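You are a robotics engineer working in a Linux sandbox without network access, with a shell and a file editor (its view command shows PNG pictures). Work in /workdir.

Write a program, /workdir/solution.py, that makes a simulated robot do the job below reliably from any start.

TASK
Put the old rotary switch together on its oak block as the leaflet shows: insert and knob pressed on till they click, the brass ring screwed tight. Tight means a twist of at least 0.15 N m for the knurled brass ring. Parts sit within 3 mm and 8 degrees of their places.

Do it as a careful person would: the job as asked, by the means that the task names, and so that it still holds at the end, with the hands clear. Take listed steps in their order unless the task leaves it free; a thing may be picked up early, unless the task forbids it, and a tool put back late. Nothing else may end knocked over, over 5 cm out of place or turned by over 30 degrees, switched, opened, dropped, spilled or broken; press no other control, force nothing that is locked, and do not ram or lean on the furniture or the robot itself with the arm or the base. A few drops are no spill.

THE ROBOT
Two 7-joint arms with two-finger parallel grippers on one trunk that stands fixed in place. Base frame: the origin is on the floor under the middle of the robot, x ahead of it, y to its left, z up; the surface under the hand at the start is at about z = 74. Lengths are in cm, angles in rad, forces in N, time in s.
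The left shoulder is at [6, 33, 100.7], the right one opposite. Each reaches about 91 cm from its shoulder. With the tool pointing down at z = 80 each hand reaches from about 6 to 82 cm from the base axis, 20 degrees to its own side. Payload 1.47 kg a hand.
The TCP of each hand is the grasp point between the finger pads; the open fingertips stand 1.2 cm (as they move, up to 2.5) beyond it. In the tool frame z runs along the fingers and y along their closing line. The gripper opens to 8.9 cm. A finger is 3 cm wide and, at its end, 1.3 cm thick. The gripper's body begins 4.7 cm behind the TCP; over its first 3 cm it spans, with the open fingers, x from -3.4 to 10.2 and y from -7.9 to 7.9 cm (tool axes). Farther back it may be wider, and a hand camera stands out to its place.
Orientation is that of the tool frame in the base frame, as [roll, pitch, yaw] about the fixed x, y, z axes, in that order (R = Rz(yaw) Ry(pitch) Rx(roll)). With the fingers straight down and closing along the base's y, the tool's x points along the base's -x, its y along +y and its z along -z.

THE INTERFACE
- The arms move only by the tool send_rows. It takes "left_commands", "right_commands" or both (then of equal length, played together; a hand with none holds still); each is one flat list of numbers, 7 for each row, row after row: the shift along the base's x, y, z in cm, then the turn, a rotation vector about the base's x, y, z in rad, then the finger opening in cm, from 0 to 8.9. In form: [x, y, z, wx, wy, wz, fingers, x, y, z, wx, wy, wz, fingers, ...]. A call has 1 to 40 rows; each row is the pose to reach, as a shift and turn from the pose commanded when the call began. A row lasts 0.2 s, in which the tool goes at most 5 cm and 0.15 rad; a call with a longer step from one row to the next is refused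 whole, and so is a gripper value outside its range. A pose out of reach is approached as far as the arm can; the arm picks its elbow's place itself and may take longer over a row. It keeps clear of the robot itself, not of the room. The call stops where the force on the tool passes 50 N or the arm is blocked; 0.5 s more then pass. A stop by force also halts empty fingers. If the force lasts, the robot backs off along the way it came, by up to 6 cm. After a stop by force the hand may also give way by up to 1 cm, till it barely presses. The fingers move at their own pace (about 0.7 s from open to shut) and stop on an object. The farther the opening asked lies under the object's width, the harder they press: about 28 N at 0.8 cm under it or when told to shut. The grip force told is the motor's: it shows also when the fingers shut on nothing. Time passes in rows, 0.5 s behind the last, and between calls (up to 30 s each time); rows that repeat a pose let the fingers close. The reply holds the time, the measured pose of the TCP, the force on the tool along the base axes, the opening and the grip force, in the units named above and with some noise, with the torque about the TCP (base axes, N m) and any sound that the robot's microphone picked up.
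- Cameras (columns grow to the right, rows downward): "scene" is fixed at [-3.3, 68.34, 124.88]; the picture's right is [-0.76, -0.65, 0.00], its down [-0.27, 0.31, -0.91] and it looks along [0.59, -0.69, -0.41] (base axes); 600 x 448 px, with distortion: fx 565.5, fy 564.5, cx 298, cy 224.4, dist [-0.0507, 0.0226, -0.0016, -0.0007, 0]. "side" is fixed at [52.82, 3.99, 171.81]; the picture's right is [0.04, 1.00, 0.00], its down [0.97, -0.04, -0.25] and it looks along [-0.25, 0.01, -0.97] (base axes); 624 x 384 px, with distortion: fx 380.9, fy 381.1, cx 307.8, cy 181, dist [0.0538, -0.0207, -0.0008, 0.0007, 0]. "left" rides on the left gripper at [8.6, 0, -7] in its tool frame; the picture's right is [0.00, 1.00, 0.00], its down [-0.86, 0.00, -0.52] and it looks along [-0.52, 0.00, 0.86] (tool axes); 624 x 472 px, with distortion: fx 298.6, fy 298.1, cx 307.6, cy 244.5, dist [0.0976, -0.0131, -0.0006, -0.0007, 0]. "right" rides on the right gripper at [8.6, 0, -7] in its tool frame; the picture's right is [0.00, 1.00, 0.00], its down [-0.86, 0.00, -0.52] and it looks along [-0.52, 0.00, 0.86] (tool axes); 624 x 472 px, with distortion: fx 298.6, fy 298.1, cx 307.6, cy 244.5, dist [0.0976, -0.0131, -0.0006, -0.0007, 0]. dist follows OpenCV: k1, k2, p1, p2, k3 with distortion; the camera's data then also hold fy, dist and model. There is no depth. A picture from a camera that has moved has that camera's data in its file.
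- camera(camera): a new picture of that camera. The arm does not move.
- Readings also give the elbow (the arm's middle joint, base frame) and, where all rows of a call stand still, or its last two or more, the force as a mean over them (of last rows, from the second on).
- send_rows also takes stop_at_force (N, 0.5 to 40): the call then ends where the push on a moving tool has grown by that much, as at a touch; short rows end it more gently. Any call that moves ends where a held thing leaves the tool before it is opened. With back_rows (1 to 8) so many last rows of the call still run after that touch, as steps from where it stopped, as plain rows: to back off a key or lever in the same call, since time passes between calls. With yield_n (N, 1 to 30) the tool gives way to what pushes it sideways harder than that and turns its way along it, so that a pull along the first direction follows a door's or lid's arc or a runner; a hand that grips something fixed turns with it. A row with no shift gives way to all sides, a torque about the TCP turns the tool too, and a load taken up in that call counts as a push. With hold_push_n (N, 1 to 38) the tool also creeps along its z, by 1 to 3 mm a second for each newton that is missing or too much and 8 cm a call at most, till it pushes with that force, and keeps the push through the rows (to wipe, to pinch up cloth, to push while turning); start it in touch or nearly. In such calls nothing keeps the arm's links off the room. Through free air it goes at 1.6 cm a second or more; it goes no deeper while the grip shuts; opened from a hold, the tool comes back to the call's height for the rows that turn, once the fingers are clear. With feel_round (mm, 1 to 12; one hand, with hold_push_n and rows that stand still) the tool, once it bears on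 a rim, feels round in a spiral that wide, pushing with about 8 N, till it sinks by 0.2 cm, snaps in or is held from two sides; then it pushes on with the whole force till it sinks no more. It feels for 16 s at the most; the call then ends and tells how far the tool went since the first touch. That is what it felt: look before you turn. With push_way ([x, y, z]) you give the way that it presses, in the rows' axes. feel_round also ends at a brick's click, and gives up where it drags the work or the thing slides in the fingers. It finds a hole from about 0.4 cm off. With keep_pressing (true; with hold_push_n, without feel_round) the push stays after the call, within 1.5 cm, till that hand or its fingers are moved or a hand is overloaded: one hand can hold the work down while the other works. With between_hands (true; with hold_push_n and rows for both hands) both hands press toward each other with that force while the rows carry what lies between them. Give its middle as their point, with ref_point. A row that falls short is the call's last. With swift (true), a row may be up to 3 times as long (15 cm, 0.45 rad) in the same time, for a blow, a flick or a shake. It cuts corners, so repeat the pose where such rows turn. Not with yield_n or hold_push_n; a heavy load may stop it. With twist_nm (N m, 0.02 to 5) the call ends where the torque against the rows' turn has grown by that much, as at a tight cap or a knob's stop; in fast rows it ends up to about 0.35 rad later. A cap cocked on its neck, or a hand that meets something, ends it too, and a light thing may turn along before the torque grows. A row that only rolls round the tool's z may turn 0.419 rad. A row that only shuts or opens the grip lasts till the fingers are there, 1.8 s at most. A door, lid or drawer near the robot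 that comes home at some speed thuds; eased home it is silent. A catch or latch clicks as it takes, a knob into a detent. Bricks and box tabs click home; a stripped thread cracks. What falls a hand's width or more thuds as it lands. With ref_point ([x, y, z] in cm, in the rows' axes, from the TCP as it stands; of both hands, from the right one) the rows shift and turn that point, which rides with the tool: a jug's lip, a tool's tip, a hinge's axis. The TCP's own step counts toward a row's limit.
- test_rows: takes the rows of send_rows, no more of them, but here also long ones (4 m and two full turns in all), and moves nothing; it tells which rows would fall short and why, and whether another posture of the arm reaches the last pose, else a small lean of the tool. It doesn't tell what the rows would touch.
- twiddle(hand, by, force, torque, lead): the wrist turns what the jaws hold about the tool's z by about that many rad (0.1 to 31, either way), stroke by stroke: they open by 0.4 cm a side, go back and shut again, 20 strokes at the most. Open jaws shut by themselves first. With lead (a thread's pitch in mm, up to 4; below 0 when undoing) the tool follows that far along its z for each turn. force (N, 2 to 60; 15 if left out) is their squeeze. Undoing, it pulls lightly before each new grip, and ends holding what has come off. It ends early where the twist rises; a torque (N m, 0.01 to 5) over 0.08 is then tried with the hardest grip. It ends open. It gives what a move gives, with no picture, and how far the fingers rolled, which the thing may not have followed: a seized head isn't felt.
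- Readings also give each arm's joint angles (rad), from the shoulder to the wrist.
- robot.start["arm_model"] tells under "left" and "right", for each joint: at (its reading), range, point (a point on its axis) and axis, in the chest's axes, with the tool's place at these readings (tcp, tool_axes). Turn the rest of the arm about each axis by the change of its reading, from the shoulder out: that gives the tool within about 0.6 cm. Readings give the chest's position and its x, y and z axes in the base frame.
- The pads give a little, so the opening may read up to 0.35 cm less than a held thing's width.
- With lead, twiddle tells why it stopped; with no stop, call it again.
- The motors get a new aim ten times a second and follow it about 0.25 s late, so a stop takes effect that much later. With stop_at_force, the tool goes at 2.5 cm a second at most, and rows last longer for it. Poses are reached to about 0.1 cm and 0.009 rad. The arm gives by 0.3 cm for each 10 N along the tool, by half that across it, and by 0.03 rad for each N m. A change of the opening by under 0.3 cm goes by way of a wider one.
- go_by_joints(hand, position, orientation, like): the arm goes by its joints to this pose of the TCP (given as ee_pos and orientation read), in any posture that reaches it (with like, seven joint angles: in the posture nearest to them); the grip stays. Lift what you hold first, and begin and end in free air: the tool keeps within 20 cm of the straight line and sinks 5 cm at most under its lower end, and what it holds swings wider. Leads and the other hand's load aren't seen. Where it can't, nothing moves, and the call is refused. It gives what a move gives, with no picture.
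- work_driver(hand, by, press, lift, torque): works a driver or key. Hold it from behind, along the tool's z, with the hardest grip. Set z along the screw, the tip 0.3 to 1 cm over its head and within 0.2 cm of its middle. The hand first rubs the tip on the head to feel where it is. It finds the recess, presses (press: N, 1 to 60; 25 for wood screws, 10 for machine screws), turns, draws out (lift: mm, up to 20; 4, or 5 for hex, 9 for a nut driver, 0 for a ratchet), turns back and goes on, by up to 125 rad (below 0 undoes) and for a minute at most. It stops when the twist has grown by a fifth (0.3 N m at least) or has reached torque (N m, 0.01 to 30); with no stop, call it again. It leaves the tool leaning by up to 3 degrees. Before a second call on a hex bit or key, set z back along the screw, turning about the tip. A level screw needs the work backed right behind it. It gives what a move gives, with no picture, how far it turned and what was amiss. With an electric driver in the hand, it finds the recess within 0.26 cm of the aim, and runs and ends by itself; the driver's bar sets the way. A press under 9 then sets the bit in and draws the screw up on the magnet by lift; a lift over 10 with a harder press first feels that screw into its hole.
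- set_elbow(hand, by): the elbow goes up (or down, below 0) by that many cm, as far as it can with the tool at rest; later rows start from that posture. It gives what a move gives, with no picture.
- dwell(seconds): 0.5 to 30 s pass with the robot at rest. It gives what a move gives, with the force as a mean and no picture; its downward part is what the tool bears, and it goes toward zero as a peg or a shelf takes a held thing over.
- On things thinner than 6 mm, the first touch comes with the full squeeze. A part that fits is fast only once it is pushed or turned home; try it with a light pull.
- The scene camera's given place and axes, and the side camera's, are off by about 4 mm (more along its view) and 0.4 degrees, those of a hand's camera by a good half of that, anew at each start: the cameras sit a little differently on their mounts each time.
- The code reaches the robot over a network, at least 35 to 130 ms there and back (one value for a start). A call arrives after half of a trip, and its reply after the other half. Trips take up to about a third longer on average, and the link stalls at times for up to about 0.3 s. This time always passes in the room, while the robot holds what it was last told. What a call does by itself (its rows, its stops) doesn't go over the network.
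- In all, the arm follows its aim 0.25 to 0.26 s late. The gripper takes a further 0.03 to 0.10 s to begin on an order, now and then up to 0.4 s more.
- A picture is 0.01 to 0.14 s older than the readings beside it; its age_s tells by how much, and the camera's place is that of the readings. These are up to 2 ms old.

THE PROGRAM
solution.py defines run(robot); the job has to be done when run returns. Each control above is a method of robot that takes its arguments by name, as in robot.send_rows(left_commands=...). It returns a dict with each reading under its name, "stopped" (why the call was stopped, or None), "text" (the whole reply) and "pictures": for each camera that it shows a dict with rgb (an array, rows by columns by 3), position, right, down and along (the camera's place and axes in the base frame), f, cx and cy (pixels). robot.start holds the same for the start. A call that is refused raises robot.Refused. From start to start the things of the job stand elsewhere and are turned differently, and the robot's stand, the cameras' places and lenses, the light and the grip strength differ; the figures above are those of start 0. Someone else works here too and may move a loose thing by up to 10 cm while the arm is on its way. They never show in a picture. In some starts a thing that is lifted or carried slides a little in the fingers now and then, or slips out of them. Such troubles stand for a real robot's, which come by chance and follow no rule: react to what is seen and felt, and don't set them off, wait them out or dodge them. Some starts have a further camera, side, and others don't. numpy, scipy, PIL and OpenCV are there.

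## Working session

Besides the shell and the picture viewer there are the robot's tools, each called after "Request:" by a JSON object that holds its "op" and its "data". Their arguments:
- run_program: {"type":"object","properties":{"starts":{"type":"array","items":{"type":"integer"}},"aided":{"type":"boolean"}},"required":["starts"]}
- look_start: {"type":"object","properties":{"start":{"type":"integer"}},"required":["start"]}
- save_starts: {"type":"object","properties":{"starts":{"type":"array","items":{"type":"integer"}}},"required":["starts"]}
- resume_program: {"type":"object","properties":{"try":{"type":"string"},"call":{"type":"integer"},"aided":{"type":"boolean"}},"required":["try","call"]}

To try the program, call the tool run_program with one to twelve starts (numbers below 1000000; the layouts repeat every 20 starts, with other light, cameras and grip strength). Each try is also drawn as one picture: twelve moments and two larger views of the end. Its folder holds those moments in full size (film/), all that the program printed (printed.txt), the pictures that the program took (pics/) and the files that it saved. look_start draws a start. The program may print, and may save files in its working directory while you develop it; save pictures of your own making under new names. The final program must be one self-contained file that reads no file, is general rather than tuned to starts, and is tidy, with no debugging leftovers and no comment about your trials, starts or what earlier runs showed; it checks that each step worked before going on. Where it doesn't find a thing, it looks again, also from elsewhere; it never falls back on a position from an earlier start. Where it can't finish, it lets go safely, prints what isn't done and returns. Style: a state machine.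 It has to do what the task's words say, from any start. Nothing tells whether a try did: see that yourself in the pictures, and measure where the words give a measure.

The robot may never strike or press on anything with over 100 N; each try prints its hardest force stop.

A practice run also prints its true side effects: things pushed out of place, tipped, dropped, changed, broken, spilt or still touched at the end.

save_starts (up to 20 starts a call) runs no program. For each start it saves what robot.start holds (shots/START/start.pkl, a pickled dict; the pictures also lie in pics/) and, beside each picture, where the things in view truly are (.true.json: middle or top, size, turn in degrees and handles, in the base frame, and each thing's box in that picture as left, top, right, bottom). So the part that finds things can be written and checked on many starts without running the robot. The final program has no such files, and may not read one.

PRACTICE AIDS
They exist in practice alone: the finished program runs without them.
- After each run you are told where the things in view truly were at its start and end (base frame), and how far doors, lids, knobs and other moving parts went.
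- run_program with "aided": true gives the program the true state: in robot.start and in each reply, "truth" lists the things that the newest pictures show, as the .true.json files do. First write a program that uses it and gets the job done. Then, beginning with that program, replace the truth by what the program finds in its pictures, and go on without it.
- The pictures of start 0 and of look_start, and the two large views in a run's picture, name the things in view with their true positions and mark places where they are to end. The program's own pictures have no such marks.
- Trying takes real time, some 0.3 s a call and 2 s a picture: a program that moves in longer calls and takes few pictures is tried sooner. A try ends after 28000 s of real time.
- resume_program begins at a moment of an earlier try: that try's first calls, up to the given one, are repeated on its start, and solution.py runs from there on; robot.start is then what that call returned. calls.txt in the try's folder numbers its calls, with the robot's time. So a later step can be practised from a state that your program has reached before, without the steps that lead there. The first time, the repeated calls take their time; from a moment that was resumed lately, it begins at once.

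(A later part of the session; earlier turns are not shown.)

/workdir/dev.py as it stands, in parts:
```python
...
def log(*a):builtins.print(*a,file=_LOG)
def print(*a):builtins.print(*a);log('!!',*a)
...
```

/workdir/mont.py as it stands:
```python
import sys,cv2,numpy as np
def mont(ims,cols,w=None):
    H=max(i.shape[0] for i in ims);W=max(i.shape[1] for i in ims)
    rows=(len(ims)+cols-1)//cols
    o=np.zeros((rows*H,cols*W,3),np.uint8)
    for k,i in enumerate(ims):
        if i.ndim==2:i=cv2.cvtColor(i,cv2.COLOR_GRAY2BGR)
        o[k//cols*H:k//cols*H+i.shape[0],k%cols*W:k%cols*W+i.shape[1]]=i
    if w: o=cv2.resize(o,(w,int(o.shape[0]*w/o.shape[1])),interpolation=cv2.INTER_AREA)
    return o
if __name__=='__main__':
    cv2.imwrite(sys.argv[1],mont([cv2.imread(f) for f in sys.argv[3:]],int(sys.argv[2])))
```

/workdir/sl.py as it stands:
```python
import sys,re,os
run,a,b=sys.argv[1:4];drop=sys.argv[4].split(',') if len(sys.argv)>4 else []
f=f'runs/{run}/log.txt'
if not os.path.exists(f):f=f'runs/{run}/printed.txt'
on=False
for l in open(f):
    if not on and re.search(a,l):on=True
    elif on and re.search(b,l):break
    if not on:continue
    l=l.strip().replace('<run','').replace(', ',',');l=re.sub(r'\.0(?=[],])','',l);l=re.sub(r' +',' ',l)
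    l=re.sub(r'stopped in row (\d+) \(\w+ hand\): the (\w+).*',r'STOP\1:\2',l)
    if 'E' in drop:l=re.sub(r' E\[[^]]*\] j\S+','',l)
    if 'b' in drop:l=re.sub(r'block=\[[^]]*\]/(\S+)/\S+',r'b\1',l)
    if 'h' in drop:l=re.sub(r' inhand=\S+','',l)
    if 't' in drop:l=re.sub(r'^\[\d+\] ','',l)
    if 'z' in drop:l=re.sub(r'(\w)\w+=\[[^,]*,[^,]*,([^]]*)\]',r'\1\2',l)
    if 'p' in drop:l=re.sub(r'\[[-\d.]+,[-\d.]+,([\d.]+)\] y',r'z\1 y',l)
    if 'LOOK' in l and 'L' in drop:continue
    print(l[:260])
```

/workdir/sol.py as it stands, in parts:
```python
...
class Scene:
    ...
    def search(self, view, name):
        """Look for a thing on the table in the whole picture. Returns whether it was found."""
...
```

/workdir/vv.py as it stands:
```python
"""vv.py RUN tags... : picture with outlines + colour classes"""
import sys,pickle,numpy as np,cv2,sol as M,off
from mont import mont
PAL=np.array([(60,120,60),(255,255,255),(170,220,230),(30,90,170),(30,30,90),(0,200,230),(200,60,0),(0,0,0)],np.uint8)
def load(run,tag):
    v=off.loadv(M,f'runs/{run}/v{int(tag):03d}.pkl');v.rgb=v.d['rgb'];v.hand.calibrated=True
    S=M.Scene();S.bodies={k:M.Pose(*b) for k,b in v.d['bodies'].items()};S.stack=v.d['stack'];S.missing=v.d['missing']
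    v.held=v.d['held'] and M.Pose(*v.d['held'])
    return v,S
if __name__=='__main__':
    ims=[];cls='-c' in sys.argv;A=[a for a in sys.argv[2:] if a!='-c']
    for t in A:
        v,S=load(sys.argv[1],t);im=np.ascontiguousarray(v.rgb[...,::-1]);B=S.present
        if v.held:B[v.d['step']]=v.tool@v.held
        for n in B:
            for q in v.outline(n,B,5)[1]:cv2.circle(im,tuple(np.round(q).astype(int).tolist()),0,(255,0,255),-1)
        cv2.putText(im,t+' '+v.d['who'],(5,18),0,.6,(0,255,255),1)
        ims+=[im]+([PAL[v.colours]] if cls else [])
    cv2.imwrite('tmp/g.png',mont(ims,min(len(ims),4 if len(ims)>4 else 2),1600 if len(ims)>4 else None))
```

```bash
cd /workdir && python sl.py 032_start10 '== GRASP knob' '== ZZZ' E,t,L | cut -c1-230 | head -90
```

```text
== GRASP knob clicks 1 turns 5.75
r grip<grasp [38.6,-4.63,86] y-44 F[-0.1,0.6,1.4] Tz-0.02 o2.97 g0 block=[38.45,-4.58,74]/148/0 knob=[52.2,-18.3,74]/146/0
r swing<travel [45.44,-11.44,86.99] y-40 F[0.3,-1.2,0.6] Tz0.01 o2.97 g0 block=[38.45,-4.58,74]/148/0 knob=[52.2,-18.3,74]/146/0
r swing<travel [52.27,-18.15,88.02] y-35 F[-0.6,-0.1,-0.8] Tz0.02 o2.97 g0 block=[38.45,-4.58,74]/148/0 knob=[52.2,-18.3,74]/146/0
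SEE follow knob True [1] <[52.19,-18.28,74] 145.9> err=[-0.01,0.02,-0]/-0
r move<grasp [52.09,-18.25,83.06] y-34 F[0.2,-0.6,-0.1] Tz-0.01 o2.97 g0 block=[38.45,-4.58,74]/148/0 knob=[52.2,-18.3,74]/146/0
r move<grasp [52.23,-18.25,77.44] y-34 F[-0.1,0.3,-0.8] Tz0.01 o2.97 g0 block=[38.45,-4.58,74]/148/0 knob=[52.2,-18.3,74]/146/0 inhand=[-0.01,-0.06,3.44]
SEE follow knob True [0.96] <[52.22,-18.33,74] 146.7> err=[0.02,-0.03,-0]/1
r grip<grasp [52.23,-18.25,77.45] y-34 F[0.5,0.6,-0.2] Tz-0.01 o1.02 g28 block=[38.45,-4.58,74]/148/0 knob=[52.2,-18.2,74]/146/0 inhand=[0.05,0.03,3.45]
FIT measure_held knob 0.97 <[52.45,-18.39,73.8] 145.8>
HELD <[-0.27,0.01,3.65] -179.8>
r move<rise [52.19,-18.26,78.98] y-34 F[0.5,0.1,-0.2] Tz-0.04 o1.02 g28 block=[38.45,-4.58,74]/148/0 knob=[52.2,-18.3,75.5]/146/0 inhand=[-0.04,-0.03,3.48]
r move<rise [52.26,-18.21,85.92] y-34 F[-0.5,-0.1,-0.5] Tz-0.01 o1.02 g28 block=[38.45,-4.58,74]/148/0 knob=[52.3,-18.2,82.5]/146/0 inhand=[-0.03,0.03,3.42]
== LOCATE knob clicks 1 turns 5.75
== ALIGN knob clicks 1 turns 5.75
r swing<travel [45.22,-11.4,86.43] y-33 F[-0.5,0.2,0.5] Tz0.02 o1.02 g29 block=[38.45,-4.58,74]/148/0 knob=[45.2,-11.4,83]/147/0 inhand=[0.02,0,3.43]
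r swing<travel [38.15,-4.51,86.86] y-31 F[-0.7,-0.3,0.3] Tz-0.03 o1.02 g28 block=[38.45,-4.58,74]/148/0 knob=[38.1,-4.5,83.4]/149/0 inhand=[0.03,-0.01,3.46]
r move<align [38.14,-4.39,86.88] y-31 F[-0.5,-0.3,0.2] Tz-0.01 o1.02 g28 block=[38.45,-4.58,74]/148/0 knob=[38.1,-4.4,83.4]/149/0 inhand=[0.02,-0.02,3.48]
FIT measure_held knob 0.97 <[38.55,-4.63,83.09] 148.8>
FIT measure_held knob 0.69 <[38.46,-4.57,82.91] 148.5>
FIT measure_held knob 0.6 <[38.62,-4.7,82.18] 148.3>
FIT measure_held knob 0.6 <[38.55,-4.65,81.83] 148.3>
HELD <[-0.48,0.02,3.79] 180.0>
SEE follow block True [0.94] <[38.44,-4.56,74] 148.6> err=[-0.01,0.02,0]/1
r move<align [38.07,-4.34,85.11] y-31 F[-0.1,-0.2,0] Tz-0.02 o1.02 g28 block=[38.45,-4.58,74]/148/0 knob=[38.1,-4.3,81.7]/149/0 inhand=[-0.01,0.06,3.41]
FIT measure_held knob 0.95 <[38.57,-4.63,81.26] 149.6>
FIT measure_held knob 0.6 <[38.52,-4.6,81.11] 148.3>
FIT measure_held knob 0.5 <[38.61,-4.65,80.52] 149.9>
FIT measure_held knob 0.49 <[38.54,-4.63,80.02] 149.8>
HELD <[-0.58,0.02,3.85] 179.2>
SEE follow block True [0.94] <[38.44,-4.56,74] 148.7> err=[-0.01,0.01,0]/1
r move<align [37.96,-4.24,85.2] y-32 F[0.1,0,0.8] Tz0.0 o1.02 g27 block=[38.45,-4.58,74]/148/0 knob=[37.9,-4.3,81.8]/148/0 inhand=[0.01,-0.08,3.4]
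== SEAT knob clicks 1 turns 5.75
r move<seat [37.98,-4.22,84.37] y-32 F[0.5,-1,0.4] Tz-0.03 o1.02 g28 block=[38.45,-4.58,74]/148/0 knob=[38,-4.2,80.9]/148/0 inhand=[-0.01,0.03,3.47] | STOP9:force
r move<seat [38.05,-4.21,84.33] y-32 F[-1.5,-0.1,6.2] Tz0.0 o1.02 g28 block=[38.45,-4.58,74]/148/0 knob=[38.1,-4.2,80.9]/148/0 inhand=[-0.04,0.03,3.43]
!! knob,seat: the knob did not go on
== RECOVER knob clicks 1 turns 5.75
r move<rise [37.9,-4.31,86.92] y-32 F[0.3,-0.1,0] Tz0.0 o1.02 g28 block=[38.45,-4.58,74]/148/0 knob=[37.9,-4.3,83.5]/148/0 inhand=[0.02,0,3.42]
== LOCATE knob clicks 1 turns 5.75
== ALIGN knob clicks 1 turns 5.75
r swing<travel [37.9,-4.32,87.02] y-32 F[-0.3,0.2,0] Tz0.0 o1.02 g28 block=[38.45,-4.58,74]/148/0 knob=[37.9,-4.3,83.6]/148/0 inhand=[0.02,0.01,3.42]
r move<align [37.89,-4.32,87.01] y-32 F[1.1,0,-0.3] Tz0.03 o1.02 g28 block=[38.45,-4.58,74]/148/0 knob=[37.9,-4.3,83.5]/148/0 inhand=[0.02,0.02,3.51]
FIT measure_held knob 0.96 <[38.46,-4.64,83.13] 149.0>
FIT measure_held knob 0.65 <[38.4,-4.61,82.97] 147.5>
FIT measure_held knob 0.5 <[38.54,-4.69,82.56] 147.8>
FIT measure_held knob 0.6 <[38.03,-4.38,82.79] 149.9>
HELD <[-0.64,0.03,3.88] 178.9>
SEE follow block True [0.94] <[38.44,-4.56,74] 148.6> err=[-0.01,0.02,0]/1
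r move<align [37.93,-4.31,85.28] y-33 F[0.2,-0.3,-0.7] Tz-0.02 o1.02 g28 block=[38.45,-4.58,74]/148/0 knob=[37.9,-4.3,81.8]/147/0 inhand=[0.04,-0.01,3.48]
FIT measure_held knob 1.0 <[38.49,-4.64,81.39] 148.2>
FIT measure_held knob 0.7 <[38.42,-4.59,81.21] 148.6>
FIT measure_held knob 0.56 <[38.5,-4.65,81.01] 148.9>
FIT measure_held knob 0.5 <[38.5,-4.63,80.26] 148.5>
HELD <[-0.64,0.02,3.89] 179.1>
SEE follow block True [0.94] <[38.45,-4.56,74] 148.6> err=[0,0.02,0]/1
r move<align [37.9,-4.2,85.2] y-32 F[-0.1,-0.3,-0.1] Tz-0.01 o1.02 g28 block=[38.45,-4.58,74]/148/0 knob=[37.9,-4.2,81.7]/148/0 inhand=[0.01,0,3.5]
== SEAT knob clicks 1 turns 5.75
r move<seat [37.92,-4.18,84.37] y-32 F[-0.1,0.4,1.1] Tz0.02 o1.02 g28 block=[38.45,-4.58,74]/148/0 knob=[37.9,-4.2,80.9]/148/0 inhand=[0.01,-0.03,3.47] | STOP10:force
r move<seat [38.01,-4.08,84.33] y-32 F[-1.6,-0.6,8] Tz-0.01 o1.02 g28 block=[38.45,-4.58,74]/148/0 knob=[38,-4.1,80.9]/148/0 inhand=[0.01,-0.03,3.43]
!! knob,seat: the knob did not go on
== RECOVER knob clicks 1 turns 5.75
r move<rise [37.98,-4.24,86.98] y-32 F[-0.4,-0.1,-0.1] Tz0.01 o1.02 g28 block=[38.45,-4.58,74]/148/0 knob=[38,-4.3,83.5]/148/0 inhand=[-0.06,-0.03,3.48]
== LOCATE knob clicks 1 turns 5.75
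== ALIGN knob clicks 1 turns 5.75
r swing<travel [37.95,-4.24,87.08] y-32 F[0.8,-0.8,-0.8] Tz-0.03 o1.02 g28 block=[38.45,-4.58,74]/148/0 knob=[38,-4.3,83.6]/148/0 inhand=[-0.08,-0.01,3.48]
r move<align [37.95,-4.24,87.07] y-32 F[1.5,0.1,-0.3] Tz-0.02 o1.02 g28 block=[38.45,-4.58,74]/148/0 knob=[38,-4.3,83.6]/148/0 inhand=[-0.08,-0.01,3.47]
FIT measure_held knob 1.0 <[38.52,-4.59,83.14] 148.8>
FIT measure_held knob 0.69 <[38.45,-4.55,82.98] 147.6>
FIT measure_held knob 0.56 <[38.54,-4.6,82.72] 148.1>
FIT measure_held knob 0.56 <[38.17,-4.4,82.65] 149.9>
HELD <[-0.68,0.03,3.92] 179.0>
SEE follow block True [0.94] <[38.44,-4.53,74] 148.7> err=[-0.01,0.05,0]/1
r move<align [37.92,-4.19,85.36] y-32 F[-0.6,-0.7,-0.6] Tz0.0 o1.02 g28 block=[38.45,-4.58,74]/148/0 knob=[37.9,-4.2,81.9]/148/0 inhand=[0.02,-0.03,3.46]
FIT measure_held knob 1.0 <[38.56,-4.55,81.41] 148.5>
FIT measure_held knob 0.61 <[38.62,-4.58,80.98] 147.3>
FIT measure_held knob 0.61 <[38.45,-4.51,81.08] 149.5>
FIT measure_held knob 0.52 <[38.56,-4.55,80.17] 149.8>
HELD <[-0.72,0.02,3.96] 179.3>
SEE follow block True [0.94] <[38.48,-4.54,74] 148.6> err=[0.03,0.04,0]/1
r move<align [37.93,-4.19,85.36] y-32 F[0.5,0.1,0.4] Tz0.02 o1.02 g28 block=[38.45,-4.58,74]/148/0 knob=[37.9,-4.2,81.9]/148/0 inhand=[0.03,-0.03,3.46]
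r move<settle [37.8,-4.24,85.35] y-32 F[0.4,-0.3,-0.8] Tz-0.02 o1.02 g28 block=[38.45,-4.58,74]/148/0 knob=[37.8,-4.2,81.9]/148/0 inhand=[0.01,0.05,3.45]
r move<settle [37.9,-4.21,85.39] y-32 F[-0.9,-0.1,-0.5] Tz0.0 o1.02 g28 block=[38.45,-4.58,74]/148/0 knob=[37.9,-4.2,81.9]/148/0 inhand=[-0,0.02,3.49]
== SEAT knob clicks 1 turns 5.75
r move<seat [37.86,-4.11,84.35] y-32 F[-1,-0.3,1.2] Tz0.01 o1.02 g28 block=[38.45,-4.58,74]/148/0 knob=[37.9,-4.1,80.9]/148/0 inhand=[-0.02,0.02,3.45] | STOP10:force
r move<seat [37.95,-4.08,84.34] y-32 F[-1.7,-1.3,7.9] Tz-0.01 o1.02 g28 block=[38.45,-4.58,74]/148/0 knob=[38,-4.1,80.9]/148/0 inhand=[-0.04,-0,3.44]
!! knob,seat: the knob did not go on
== RECOVER knob clicks 1 turns 5.75
r move<rise [37.85,-4.21,86.95] y-32 F[0.6,0.3,-0.1] Tz-0.01 o1.02 g28 block=[38.45,-4.58,74]/148/0 knob=[37.9,-4.2,83.5]/148/0 inhand=[-0.03,0.03,3.45]
== LOCATE knob clicks 1 turns 5.75
== ALIGN knob clicks 1 turns 5.75Exception ignored on flushing sys.stdout:
BrokenPipeError: [Errno 32] Broken pipe
```

```bash
cd /workdir && cat > slides.py <<'E'
import glob,re,ast,numpy as np
for f in sorted(glob.glob('runs/0*/log.txt')):
    prev=None
    for l in open(f):
        if l.startswith('=='):st=l.split()[1:3]
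        m=re.search(r'o([\d.]+) g(\d+) .* (\w+)=\[[^]]*\]/(\S+)/(\S+) inhand=(\[[^]]*\])',l)
        if not m: continue
        if int(m[2])<10: prev=None;continue
        h=np.array(ast.literal_eval(m[6]));y=float(re.search(r' y(-?\d+)',l)[1]);ry=(float(m[4])-y+180)%360-180
        if prev is not None and (np.abs(h-prev[0]).max()>0.2 or abs((ry-prev[1]+180)%360-180)>3 or abs(float(m[5])-prev[2])>2): print(f[5:-8],st,l.split()[2],m[3],prev[0],h,'yaw',prev[1],ry,'tilt',prev[2],m[5],'o',m[1])
        prev=h,ry,float(m[5])
E
python slides.py | tail -50
```

```text
032_start10 ['GRASP', 'insert'] move<rise insert [-0.01 -0.02  2.64] [-0.04 -0.01  3.34] yaw 107.0 106.0 tilt 0.0 0 o 4.56
032_start10 ['SEAT', 'knob'] move<rise knob [-0.04 -0.05  3.46] [-0.01  0.02  3.83] yaw -180.0 -180.0 tilt 0.0 0 o 1.02
032_start10 ['SEAT', 'knob'] swing<travel knob [-0.03  0.02  3.78] [-0.01  0.05  4.03] yaw -180.0 -180.0 tilt 0.0 0 o 1.02
032_start12 ['ALIGN', 'insert'] swing<travel insert [ 0.04 -0.    2.79] [-0.05 -0.02  3.2 ] yaw 55.0 58.0 tilt 0.0 0 o 4.58
032_start13 ['SEAT', 'cover'] move<seat cover [0.08 0.   2.61] [ 0.11 -0.02  2.66] yaw -99.0 -104.0 tilt 0.0 0 o 5.25
032_start13 ['ALIGN', 'ring'] swing<travel ring [-0.04 -0.07  2.81] [-0.01 -0.05  2.76] yaw -54.0 -47.0 tilt 0.0 0 o 2.53
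032_start15 ['ALIGN', 'insert'] swing<travel insert [-0.05 -0.    2.65] [0.04 0.01 3.11] yaw 108.0 106.0 tilt 0.0 0 o 4.54
032_start2 ['ALIGN', 'ring'] swing<travel ring [-0.05 -0.05  2.55] [-0.11  0.01  2.89] yaw 45.0 45.0 tilt 0.0 0 o 2.51
```

```bash
cd /workdir && python sl.py 032_start12 '== GRASP insert' '== ZZZ' E,t | cut -c1-230 | head -50
```

```text
== GRASP insert clicks 0 turns 0.00
r grip<grasp [43.52,-22.09,86.07] y134 F[-0.9,0.2,1] Tz0.01 o6.6 g0 block=[39.22,-20.16,74]/61/0 insert=[55.4,-13.4,74]/7/0
r swing<travel [49.63,-17.71,87] y-138 F[0.7,0.6,-0.1] Tz0.02 o6.6 g0 block=[39.22,-20.16,74]/61/0 insert=[55.4,-13.4,74]/7/0
r swing<travel [55.71,-13.45,87.96] y-52 F[0,0.5,0.2] Tz0.02 o6.6 g0 block=[39.22,-20.16,74]/61/0 insert=[55.4,-13.4,74]/7/0
LOOK v008 sight<grasp
SEE follow insert True [0.96] <[55.35,-13.4,74] 6.5> err=[-0.05,0,-0]/-0
r move<grasp [55.31,-13.41,82.88] y-49 F[-0.8,-0.5,0] Tz0.0 o6.6 g0 block=[39.22,-20.16,74]/61/0 insert=[55.4,-13.4,74]/7/0
r move<grasp [55.37,-13.4,76.73] y-49 F[-0.1,0.8,-0.4] Tz0.01 o6.6 g0 block=[39.22,-20.16,74]/61/0 insert=[55.4,-13.4,74]/7/0 inhand=[-0.02,0.02,2.73]
LOOK v009 grasp<<module>
SEE follow insert True [0.88] <[55.37,-13.39,74] 6.8> err=[-0.03,0.01,0]/-0
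r grip<grasp [55.37,-13.39,76.76] y-49 F[-0.3,-0.4,0.5] Tz-0.03 o4.58 g28 block=[39.22,-20.16,74]/61/0 insert=[55.4,-13.4,74]/6/0 inhand=[-0.03,0.01,2.76]
LOOK v010 grasp<<module>
FIT measure_held insert 0.87 <[55.34,-13.35,74.09] 6.2>
HELD <[0.05,0,2.67] -55.2>
r move<rise [55.34,-13.44,78.26] y-49 F[0.4,0.6,0.1] Tz0.02 o4.58 g28 block=[39.22,-20.16,74]/61/0 insert=[55.3,-13.4,75.5]/6/0 inhand=[0.06,-0.01,2.76]
r move<rise [55.33,-13.43,85.99] y-49 F[-0.2,0.2,-0.3] Tz0.0 o4.58 g28 block=[39.22,-20.16,74]/61/0 insert=[55.3,-13.4,83.2]/6/0 inhand=[0.04,-0,2.79]
== LOCATE insert clicks 0 turns 0.00
== ALIGN insert clicks 0 turns 0.00
r swing<travel [47.23,-16.86,86] y-112 F[0.2,-0.3,-0.8] Tz0.02 o4.58 g28 block=[39.22,-20.16,74]/61/0 insert=[47.2,-16.9,82.8]/-54/0 inhand=[-0.05,-0.02,3.2]
r swing<travel [39.13,-20.08,86.02] y-175 F[1.4,-0.1,0.3] Tz0.0 o4.58 g28 block=[39.22,-20.16,74]/61/0 insert=[39.1,-20.1,82.8]/-117/0 inhand=[-0.02,0.01,3.22]
r move<align [39.13,-20.18,82.81] y-175 F[0.4,1,0] Tz0.0 o3.06 g0 block=[39.22,-20.16,74]/61/0 insert=[38.9,-19.4,76.7]/-115/7 inhand=[-0.17,-0.81,6.11] | STOP4:held
!! insert,align: STOP4:held
== RECOVER insert clicks 0 turns 0.00
r grip<recover [39.13,-20.19,82.81] y-175 F[-0.5,0.4,0.4] Tz-0.03 o4.59 g0 block=[39.22,-20.16,74]/61/0 insert=[38.2,-19.1,75.9]/-115/26
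r move<rise [39.14,-20.25,87] y-175 F[0.4,0.9,0.7] Tz-0.01 o4.59 g0 block=[39.22,-20.16,74]/61/0 insert=[38.2,-19.1,75.9]/-115/26
r move<rise [39.18,-20.16,91.99] y-175 F[0,-0.3,0] Tz-0.01 o4.59 g0 block=[39.22,-20.16,74]/61/0 insert=[38.2,-19.1,75.9]/-115/26
LOOK v011 recover<<module>
SEE search_stack insert False [0.5,0.49,0.44]
SEE search insert False [0.16,0]
== LOCATE insert clicks 0 turns 0.00
r swing<travel [32.17,-18.42,98.43] y-97 F[-0.3,0.7,0.3] Tz0.0 o4.59 g0 block=[39.22,-20.16,74]/61/0 insert=[38.2,-19.1,75.9]/-115/26
r swing<travel [25.17,-16.64,104.83] y-16 F[-0.1,0.9,0.7] Tz0.0 o4.59 g0 block=[39.22,-20.16,74]/61/0 insert=[38.2,-19.1,75.9]/-115/26
LOOK v012 find<locate
SEE search insert False [0.39,0.33,0.28]
r swing<travel [27.44,-21.98,104.82] y-111 F[0,0.1,0.5] Tz-0.02 o4.59 g0 block=[39.22,-20.16,74]/61/0 insert=[38.2,-19.1,75.9]/-115/26
r swing<travel [29.62,-27.28,104.8] y153 F[-0.1,0.1,-0.2] Tz-0.02 o4.59 g0 block=[39.22,-20.16,74]/61/0 insert=[38.2,-19.1,75.9]/-115/26
r swing<travel [31.84,-32.6,104.84] y58 F[-0.3,0.4,0.2] Tz-0.02 o4.59 g0 block=[39.22,-20.16,74]/61/0 insert=[38.2,-19.1,75.9]/-115/26
LOOK v013 find<locate
SEE search insert False [0.44,0.4,0.28]
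r swing<travel [30.33,-25,104.84] y139 F[-1.4,-0.4,0.1] Tz-0.01 o4.59 g0 block=[39.22,-20.16,74]/61/0 insert=[38.2,-19.1,75.9]/-115/26
r swing<travel [28.83,-17.35,104.8] y-142 F[-0.1,-0.5,-0.6] Tz-0.02 o4.59 g0 block=[39.22,-20.16,74]/61/0 insert=[38.2,-19.1,75.9]/-115/26
r swing<travel [27.32,-9.8,104.84] y-66 F[-0.4,-0.2,-0.4] Tz0.01 o4.59 g0 block=[39.22,-20.16,74]/61/0 insert=[38.2,-19.1,75.9]/-115/26
r swing<travel [25.71,-2.22,104.88] y8 F[-0.1,-0.4,-0.4] Tz0.02 o4.59 g0 block=[39.22,-20.16,74]/61/0 insert=[38.2,-19.1,75.9]/-115/26
LOOK v014 find<locate
SEE search insert False [0.5,0.43,0.35]
r swing<travel [29.91,-6.23,104.82] y-88 F[-0.2,0.7,0.7] Tz-0.04 o4.59 g0 block=[39.22,-20.16,74]/61/0 insert=[38.2,-19.1,75.9]/-115/26
r swing<travel [33.99,-10.23,104.84] y176 F[0.1,0.3,0.1] Tz-0.02 o4.59 g0 block=[39.22,-20.16,74]/61/0 insert=[38.2,-19.1,75.9]/-115/26
r swing<travel [38.09,-14.25,104.88] y81 F[-0.4,-0.5,0.9] Tz0.01 o4.59 g0 block=[39.22,-20.16,74]/61/0 insert=[38.2,-19.1,75.9]/-115/26
LOOK v015 find<locate
SEE search insert False [0.56,0.5,0.48]Traceback (most recent call last):
  File "/workdir/sl.py", line 19, in <module>
    print(l[:260])
    ~~~~~^^^^^^^^^
BrokenPipeError: [Errno 32] Broken pipe
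```

```bash
cd /workdir && python vv.py 032_start12 11 12 13 15; python sl.py 032_start15 '== GRASP cover' '== ZZZ' E,t,L | grep -v "FIT measure" | cut -c1-200 | head -120
```

```text
== GRASP cover clicks 1 turns 0.00
l grip<grasp [46.96,22.79,87.05] y-71 F[1,0.4,-0.2] Tz0.0 o7.31 g0 block=[47.02,22.77,74]/-145/0 cover=[50.5,0.1,74]/-108/0
l swing<travel [48.62,11.15,87.55] y-90 F[0,-0.4,0] Tz0.0 o7.31 g0 block=[47.02,22.77,74]/-145/0 cover=[50.5,0.1,74]/-108/0
l swing<travel [50.2,-0.54,87.98] y-105 F[0.9,-0.5,0.1] Tz0.0 o7.31 g0 block=[47.02,22.77,74]/-145/0 cover=[50.5,0.1,74]/-108/0
SEE follow cover True [0.99] <[50.51,0.12,74] -12.6> err=[0.01,0.02,-0]/-85
l move<grasp [50.55,0.13,82.96] y-105 F[-0.6,-0.1,-0.3] Tz-0.01 o7.31 g0 block=[47.02,22.77,74]/-145/0 cover=[50.5,0.1,74]/-108/0
l move<grasp [50.42,0.12,76.58] y-105 F[-0.1,0.1,0.3] Tz0.0 o7.31 g0 block=[47.02,22.77,74]/-145/0 cover=[50.5,0.1,74]/-108/0 inhand=[0.01,0.09,2.58]
SEE follow cover True [0.81] <[50.48,-0.02,74] -21.9> err=[-0.02,-0.12,0]/86
l grip<grasp [50.43,0.11,76.61] y-105 F[1.3,-0.3,-0.4] Tz-0.04 o5.39 g28 block=[47.02,22.77,74]/-145/0 cover=[50.4,0.1,74]/-108/0 inhand=[-0.01,-0.02,2.61]
HELD <[-0.02,0.05,2.48] -83.8>
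l move<rise [50.45,0.03,78.12] y-105 F[0.1,-0.1,0.1] Tz0.01 o5.39 g28 block=[47.02,22.77,74]/-145/0 cover=[50.4,0,75.5]/-108/0 inhand=[-0.04,-0.04,2.62]
l move<rise [50.47,0.02,85.92] y-105 F[0.4,-0.6,-0.3] Tz0.0 o5.39 g28 block=[47.02,22.77,74]/-145/0 cover=[50.4,0,83.3]/-108/0 inhand=[-0.03,-0.06,2.62]
== LOCATE cover clicks 1 turns 0.00
== ALIGN cover clicks 1 turns 0.00
l swing<travel [49.3,7.58,86.03] y-173 F[0.3,-1,-0.4] Tz0.02 o3.82 g0 block=[47.02,22.77,74]/-145/0 cover=[44.4,-11.2,74]/150/0
l swing<travel [49.3,7.56,86.02] y-173 F[0.4,-0.2,0.8] Tz0.0 o3.82 g0 block=[47.02,22.77,74]/-145/0 cover=[44.4,-11.2,74]/150/0 | stopped (left hand): the held thing left the tool
!! cover,align: stopped (left hand): the held thing left the tool; the commanded pose is now the measured one
== RECOVER cover clicks 1 turns 0.00
l grip<recover [49.3,7.57,86.02] y-173 F[-0.5,-0.3,0.3] Tz-0.01 o5.3 g0 block=[47.02,22.77,74]/-145/0 cover=[44.4,-11.2,74]/150/0
l move<rise [49.28,7.58,87.01] y-173 F[0.3,-0.4,0.6] Tz-0.02 o5.3 g0 block=[47.02,22.77,74]/-145/0 cover=[44.4,-11.2,74]/150/0
l move<rise [49.22,7.55,91.99] y-173 F[-0.4,0.2,-0.1] Tz-0.04 o5.3 g0 block=[47.02,22.77,74]/-145/0 cover=[44.4,-11.2,74]/150/0
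SEE search_stack cover False [0.24,0.18,0.15]
SEE search cover True [0.95] <[44.36,-11.26,74] -10.0> err=[-0.04,-0.06,-0]/20
== LOCATE cover clicks 1 turns 0.00
== GRASP cover clicks 1 turns 0.00
l grip<grasp [49.22,7.55,91.97] y-173 F[0.1,0.1,0.5] Tz0.0 o7.26 g0 block=[47.02,22.77,74]/-145/0 cover=[44.4,-11.2,74]/150/0
l swing<travel [46.79,-1.85,89.97] y-148 F[0.2,0.5,-0.3] Tz-0.02 o7.26 g0 block=[47.02,22.77,74]/-145/0 cover=[44.4,-11.2,74]/150/0
l swing<travel [44.39,-11.33,87.99] y-121 F[-0.2,0.5,-0.5] Tz0.0 o7.26 g0 block=[47.02,22.77,74]/-145/0 cover=[44.4,-11.2,74]/150/0
SEE follow cover True [0.98] <[44.38,-11.17,74] -26.3> err=[-0.02,0.03,-0]/4
l move<grasp [44.48,-11.13,82.93] y-121 F[0.2,-0.1,1.3] Tz0.02 o7.26 g0 block=[47.02,22.77,74]/-145/0 cover=[44.4,-11.2,74]/150/0
l move<grasp [44.33,-11.16,76.59] y-121 F[-0.7,-0.2,-0.3] Tz0.0 o7.26 g0 block=[47.02,22.77,74]/-145/0 cover=[44.4,-11.2,74]/150/0 inhand=[0,0.08,2.59]
SEE follow cover True [0.87] <[44.37,-11.24,74] -30.3> err=[-0.03,-0.04,0]/-0
l grip<grasp [44.33,-11.17,76.6] y-121 F[-0.4,0.7,-0.4] Tz0.01 o5.43 g27 block=[47.02,22.77,74]/-145/0 cover=[44.3,-11.2,74]/150/0 inhand=[-0.04,-0.01,2.6]
HELD <[0.02,0.05,2.51] -90.1>
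l move<rise [44.35,-11.21,78.14] y-121 F[0,0.2,-0.3] Tz0.03 o5.43 g28 block=[47.02,22.77,74]/-145/0 cover=[44.4,-11.2,75.5]/150/0 inhand=[0.03,0.03,2.64]
l move<rise [44.25,-11.24,86.1] y-121 F[0.3,0,-0.5] Tz0.01 o5.43 g28 block=[47.02,22.77,74]/-145/0 cover=[44.3,-11.3,83.5]/150/0 inhand=[-0.03,0.07,2.6]
== LOCATE cover clicks 1 turns 0.00
== ALIGN cover clicks 1 turns 0.00
l swing<travel [45.19,0.1,86.03] y-113 F[0.1,-0.2,0.2] Tz0.02 o5.43 g28 block=[47.02,22.77,74]/-145/0 cover=[45.2,0.1,83.4]/159/0 inhand=[0.01,0.01,2.63]
l swing<travel [46.12,11.3,86.01] y-101 F[0.2,-0.1,-0.5] Tz0.02 o5.43 g28 block=[47.02,22.77,74]/-145/0 cover=[46.1,11.3,83.4]/171/0 inhand=[-0,-0.01,2.61]
l swing<travel [47.03,22.63,86] y-87 F[0.4,0.2,-1] Tz-0.01 o5.43 g28 block=[47.02,22.77,74]/-145/0 cover=[47,22.6,83.4]/-175/0 inhand=[-0.02,-0.03,2.6]
l move<align [47.03,22.68,85.7] y-87 F[-0.4,0.1,-0.1] Tz0.0 o5.43 g28 block=[47.02,22.77,74]/-145/0 cover=[47,22.7,83.1]/-176/0 inhand=[0.03,-0.03,2.6]
HELD <[0.02,0.04,2.5] -90.1>
SEE follow block True [0.98] <[47.06,22.7,74] -145.2> err=[0.04,-0.07,0]/-0
l move<align [47.04,22.66,83.94] y-87 F[0.5,-0.3,0.3] Tz0.01 o5.43 g28 block=[47.02,22.77,74]/-145/0 cover=[47,22.7,81.3]/-176/0 inhand=[0.05,-0.04,2.64]
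HELD <[0.02,0.03,2.51] -89.5>
SEE follow block True [1] <[47.06,22.69,74] -145.2> err=[0.04,-0.08,0]/-0
l move<align [47.05,22.66,83.95] y-87 F[0.2,-0.8,0.1] Tz0.0 o5.43 g28 block=[47.02,22.77,74]/-145/0 cover=[47,22.7,81.3]/-176/0 inhand=[0.05,-0.05,2.65]
== SEAT cover clicks 1 turns 0.00
l move<seat [47.08,22.69,78.65] y-87 F[-0.6,0.6,-0.1] Tz0.01 o5.43 g27 block=[47.02,22.77,74]/-145/0 cover=[47.1,22.7,76]/-176/0 inhand=[0.02,0.02,2.65] | STOP36:force
l grip<seat [47.08,22.69,78.65] y-87 F[-0.1,0.4,0.4] Tz-0.01 o6.9 g0 block=[47.02,22.77,74]/-145/0 cover=[47,22.7,76]/-175/0 inhand=[0,-0.07,2.65]
== INSPECT cover clicks 1 turns 0.00
l move<rise [46.95,22.65,86.99] y-87 F[-0.3,0.6,0] Tz-0.04 o6.9 g0 block=[47.02,22.77,74]/-145/0 cover=[47,22.7,76]/-175/0
SEE follow block True [0.96] <[47.06,22.68,74] -145.1> err=[0.04,-0.08,0]/-0
SEE search_stack cover True [0.94,0.46,0.2] <[47.07,22.68,76] -141.6> err=[0.07,-0.02,-0]/33
== LOCATE ring clicks 1 turns 0.00
== GRASP ring clicks 1 turns 0.00
l grip<grasp [46.97,22.65,87] y-87 F[-1,0.4,-0.7] Tz-0.02 o4.52 g0 block=[47.02,22.77,74]/-145/0 ring=[26.1,15.3,74]/-115/0
l swing<travel [39.89,20.05,87.35] y-166 F[-0.9,-0.8,0.1] Tz0.0 o4.52 g0 block=[47.02,22.77,74]/-145/0 ring=[26.1,15.3,74]/-115/0
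l swing<travel [32.78,17.41,87.68] y113 F[0.3,0.7,0.1] Tz0.01 o4.52 g0 block=[47.02,22.77,74]/-145/0 ring=[26.1,15.3,74]/-115/0
l swing<travel [25.72,14.86,88.03] y29 F[-0.2,0.1,0.3] Tz0.0 o4.52 g0 block=[47.02,22.77,74]/-145/0 ring=[26.1,15.3,74]/-115/0
SEE follow ring True [0.9] <[26.13,15.31,74] 37.6> err=[0.03,0.01,0]/-27
l move<grasp [26.14,15.33,82.94] y29 F[0.2,-0.6,0.9] Tz-0.01 o4.52 g0 block=[47.02,22.77,74]/-145/0 ring=[26.1,15.3,74]/-115/0
l move<grasp [26.11,15.31,76.73] y29 F[0,-0.4,0] Tz0.02 o4.52 g0 block=[47.02,22.77,74]/-145/0 ring=[26.1,15.3,74]/-115/0 inhand=[0.01,0,2.73]
SEE follow ring True [0.99] <[26.16,15.36,74] 27.6> err=[0.06,0.06,0]/-37
l grip<grasp [26.12,15.31,76.73] y29 F[0.3,0.5,-0.3] Tz-0.01 o2.53 g28 block=[47.02,22.77,74]/-145/0 ring=[26.1,15.3,74]/-115/0 inhand=[0.02,0.01,2.73]
HELD <[0.01,0.04,2.64] 1.7>
l move<rise [26.09,15.32,78.27] y29 F[-0.4,0.4,-1.3] Tz-0.01 o2.53 g28 block=[47.02,22.77,74]/-145/0 ring=[26.1,15.3,75.5]/-115/0 inhand=[-0,-0.02,2.77]
l move<rise [26.05,15.36,86.02] y29 F[0.3,0,0.1] Tz0.04 o2.53 g28 block=[47.02,22.77,74]/-145/0 ring=[26.1,15.4,83.3]/-115/0 inhand=[-0.07,0.02,2.72]
== LOCATE ring clicks 1 turns 0.00
== ALIGN ring clicks 1 turns 0.00
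l swing<travel [33.08,17.79,86.03] y112 F[0.8,0.2,0.2] Tz-0.01 o2.53 g28 block=[47.02,22.77,74]/-145/0 ring=[33.1,17.8,83.3]/-32/0 inhand=[0,-0.01,2.73]
l swing<travel [39.95,20.18,85.97] y-169 F[0,-0.5,0] Tz0.0 o0.99 g0 block=[47.02,22.77,74]/-145/0 ring=[35.3,21.7,74]/59/180 | stopped (left hand): the held thing left the tool
!! ring,align: stopped (left hand): the held thing left the tool; the commanded pose is now the measured one
== RECOVER ring clicks 1 turns 0.00
l grip<recover [39.95,20.18,85.97] y-169 F[-0.2,-0.2,-0.8] Tz0.04 o2.54 g0 block=[47.02,22.77,74]/-145/0 ring=[35.3,21.7,74]/59/180
l move<rise [39.88,20.19,86.99] y-169 F[0.6,0.4,0.3] Tz-0.03 o2.54 g0 block=[47.02,22.77,74]/-145/0 ring=[35.3,21.7,74]/59/180
l move<rise [39.94,20.09,91.98] y-169 F[-0.1,0,0.8] Tz0.01 o2.54 g0 block=[47.02,22.77,74]/-145/0 ring=[35.3,21.7,74]/59/180
SEE search_stack ring False [0.18,0.18,0.17]
SEE search ring True [0.91] <[35.28,21.75,74] 3.5> err=[-0.02,0.05,0]/-56
== LOCATE ring clicks 1 turns 0.00
== GRASP ring clicks 1 turns 0.00
l grip<grasp [39.93,20.1,91.96] y-169 F[-0.8,-0.3,-0.3] Tz0.03 o4.5 g0 block=[47.02,22.77,74]/-145/0 ring=[35.3,21.7,74]/59/180
l swing<travel [37.62,20.95,90.01] y-110 F[0.5,-0.5,-0.2] Tz0.01 o4.5 g0 block=[47.02,22.77,74]/-145/0 ring=[35.3,21.7,74]/59/180
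l swing<travel [35.29,21.76,87.97] y-50 F[-0.5,0.4,-0.9] Tz-0.03 o4.5 g0 block=[47.02,22.77,74]/-145/0 ring=[35.3,21.7,74]/59/180
SEE follow ring True [0.89] <[35.31,21.74,74] 4.0> err=[0.01,0.04,0]/-55
l move<grasp [35.18,21.7,83.02] y-50 F[0,1,-0.5] Tz-0.05 o4.5 g0 block=[47.02,22.77,74]/-145/0 ring=[35.3,21.7,74]/59/180
l move<grasp [35.37,21.74,76.7] y-50 F[-0.8,1,0.4] Tz-0.01 o4.5 g0 block=[47.02,22.77,74]/-145/0 ring=[35.3,21.7,74]/59/180 inhand=[0.02,-0.08,2.7]
SEE follow ring True [0.96] <[35.34,21.71,74] -11.2> err=[0.04,0.01,0]/-70
l grip<grasp [35.36,21.74,76.69] y-50 F[-0.1,-0.1,0.5] Tz0.0 o2.54 g28 block=[47.02,22.77,74]/-145/0 ring=[35.3,21.8,74]/58/180 inhand=[0.09,-0.01,2.69]
HELD <[-0.05,0.04,2.71] -39.8>
l move<rise [35.32,21.76,78.15] y-50 F[0.3,0.2,-0.6] Tz-0.01 o2.54 g28 block=[47.02,22.77,74]/-145/0 ring=[35.3,21.8,75.5]/58/180 inhand=[0.05,0.01,2.65]
l move<rise [35.3,21.79,86.07] y-50 F[0,-0.6,-0.9] Tz-0.02 o2.54 g28 block=[47.02,22.77,74]/-145/0 ring=[35.3,21.8,83.4]/58/180 inhand=[0.01,0.01,2.67]
== LOCATE ring clicks 1 turns 0.00
== ALIGN ring clicks 1 turns 0.00
l swing<travel [47.08,22.78,86.01] y-90 F[-0.4,-0.5,0] Tz0.03 o2.49 g28 block=[47.02,22.77,74]/-145/0 ring=[47.1,22.8,83.3]/18/180 inhand=[0.02,0.03,2.71]
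l move<align [47.07,22.75,85.89] y-90 F[-0.3,0,-0.2] Tz0.01 o2.49 g28 block=[47.02,22.77,74]/-145/0 ring=[47,22.8,83.2]/18/180 inhand=[0.05,-0.06,2.69]
HELD <[-0.01,0.04,2.69] -38.6>
SEE follow block True [0.95] <[47.07,22.68,74] -145.3> err=[0.05,-0.08,0]/-0
l move<align [46.98,22.72,84.13] y-90 F[0.6,0,1.5] Tz0.03 o2.49 g28 block=[47.02,22.77,74]/-145/0 ring=[47,22.8,81.4]/18/180 inhand=[0.08,0.03,2.73]
HELD <[-0.07,0.04,2.74] -39.5>
SEE follow block True [0.96] <[47.05,22.68,74] -145.3> err=[0.03,-0.09,0]/-0
l move<align [46.99,22.72,84.2] y-90 F[-0.4,0,-0.1] Tz0.01 o2.49 g28 block=[47.02,22.77,74]/-145/0 ring=[47,22.8,81.5]/18/180 inhand=[0.08,0.01,2.7]
== SEAT ring clicks 1 turns 0.00
l move<seat [47.01,22.69,81.54] y-90 F[-0.2,0,0.3] Tz0.0 o2.49 g28 block=[47.02,22.77,74]/-145/0 ring=[47,22.7,78.8]/18/180 inhand=[0.01,-0,2.74]
!! ring,seat: the ring did not go on
== RECOVER ring clicks 1 turns 0.00
l move<rise [47.02,22.72,87.03] y-89 F[0.1,1.1,0.2] Tz-0.01 o2.49 g28 block=[46.92,22.77,74]/-145/0 ring=[47,22.8,84.3]/18/180 inhand=[0.09,-0.03,2.73]
== LOCATE ring clicks 1 turns 0.00
== ALIGN ring clicks 1 turns 0.00
l swing<travel [47.06,22.66,86.54] y165 F[-0.2,-0.1,0.8] Tz-0.01 o2.49 g28 block=[46.92,22.77,74]/-145/0 ring=[47.1,22.6,83.8]/-88/180 inhand=[0.05,0.05,2.74]
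l swing<travel [47.11,22.56,86.07] y60 F[0.6,0.8,-0.3] Tz-0.02 o2.49 g28 block=[46.92,22.77,74]/-145/0 ring=[47.1,22.5,83.2]/165/180 inhand=[0.06,-0.02,2.87]
l move<align [47.07,22.57,86.02] y60 F[-0.2,-0.3,-0.8] Tz0.0 o2.49 g28 block=[46.92,22.77,74]/-145/0 ring=[47,22.6,83.1]/165/180 inhand=[0.01,0.07,2.92]
HELD <[-0.08,0.04,2.93] -39.1>
SEE follow block True [0.91] <[46.94,22.78,74] -144.8> err=[0.02,0.01,0]/0
l move<align [46.92,22.64,84.29] y60 F[0.6,0.6,0.1] Tz-0.03 o2.49 g28 block=[46.92,22.77,74]/-145/0 ring=[46.9,22.6,81.4]/165/180 inhand=[0.04,-0.01,2.89]
HELD <[-0.05,0.04,2.91] -39.5>
SEE follow block True [0.91] <[46.91,22.77,74] -144.8> err=[-0.01,0,0]/0
l move<align [46.93,22.65,84.3] y60 F[0.2,0.5,0] Tz-0.03 o2.49 g28 block=[46.92,22.77,74]/-145/0 ring=[46.9,22.6,81.4]/165/180 inhand=[0.06,-0.01,2.9]
== SEAT ring clicks 1 turns 0.00
```

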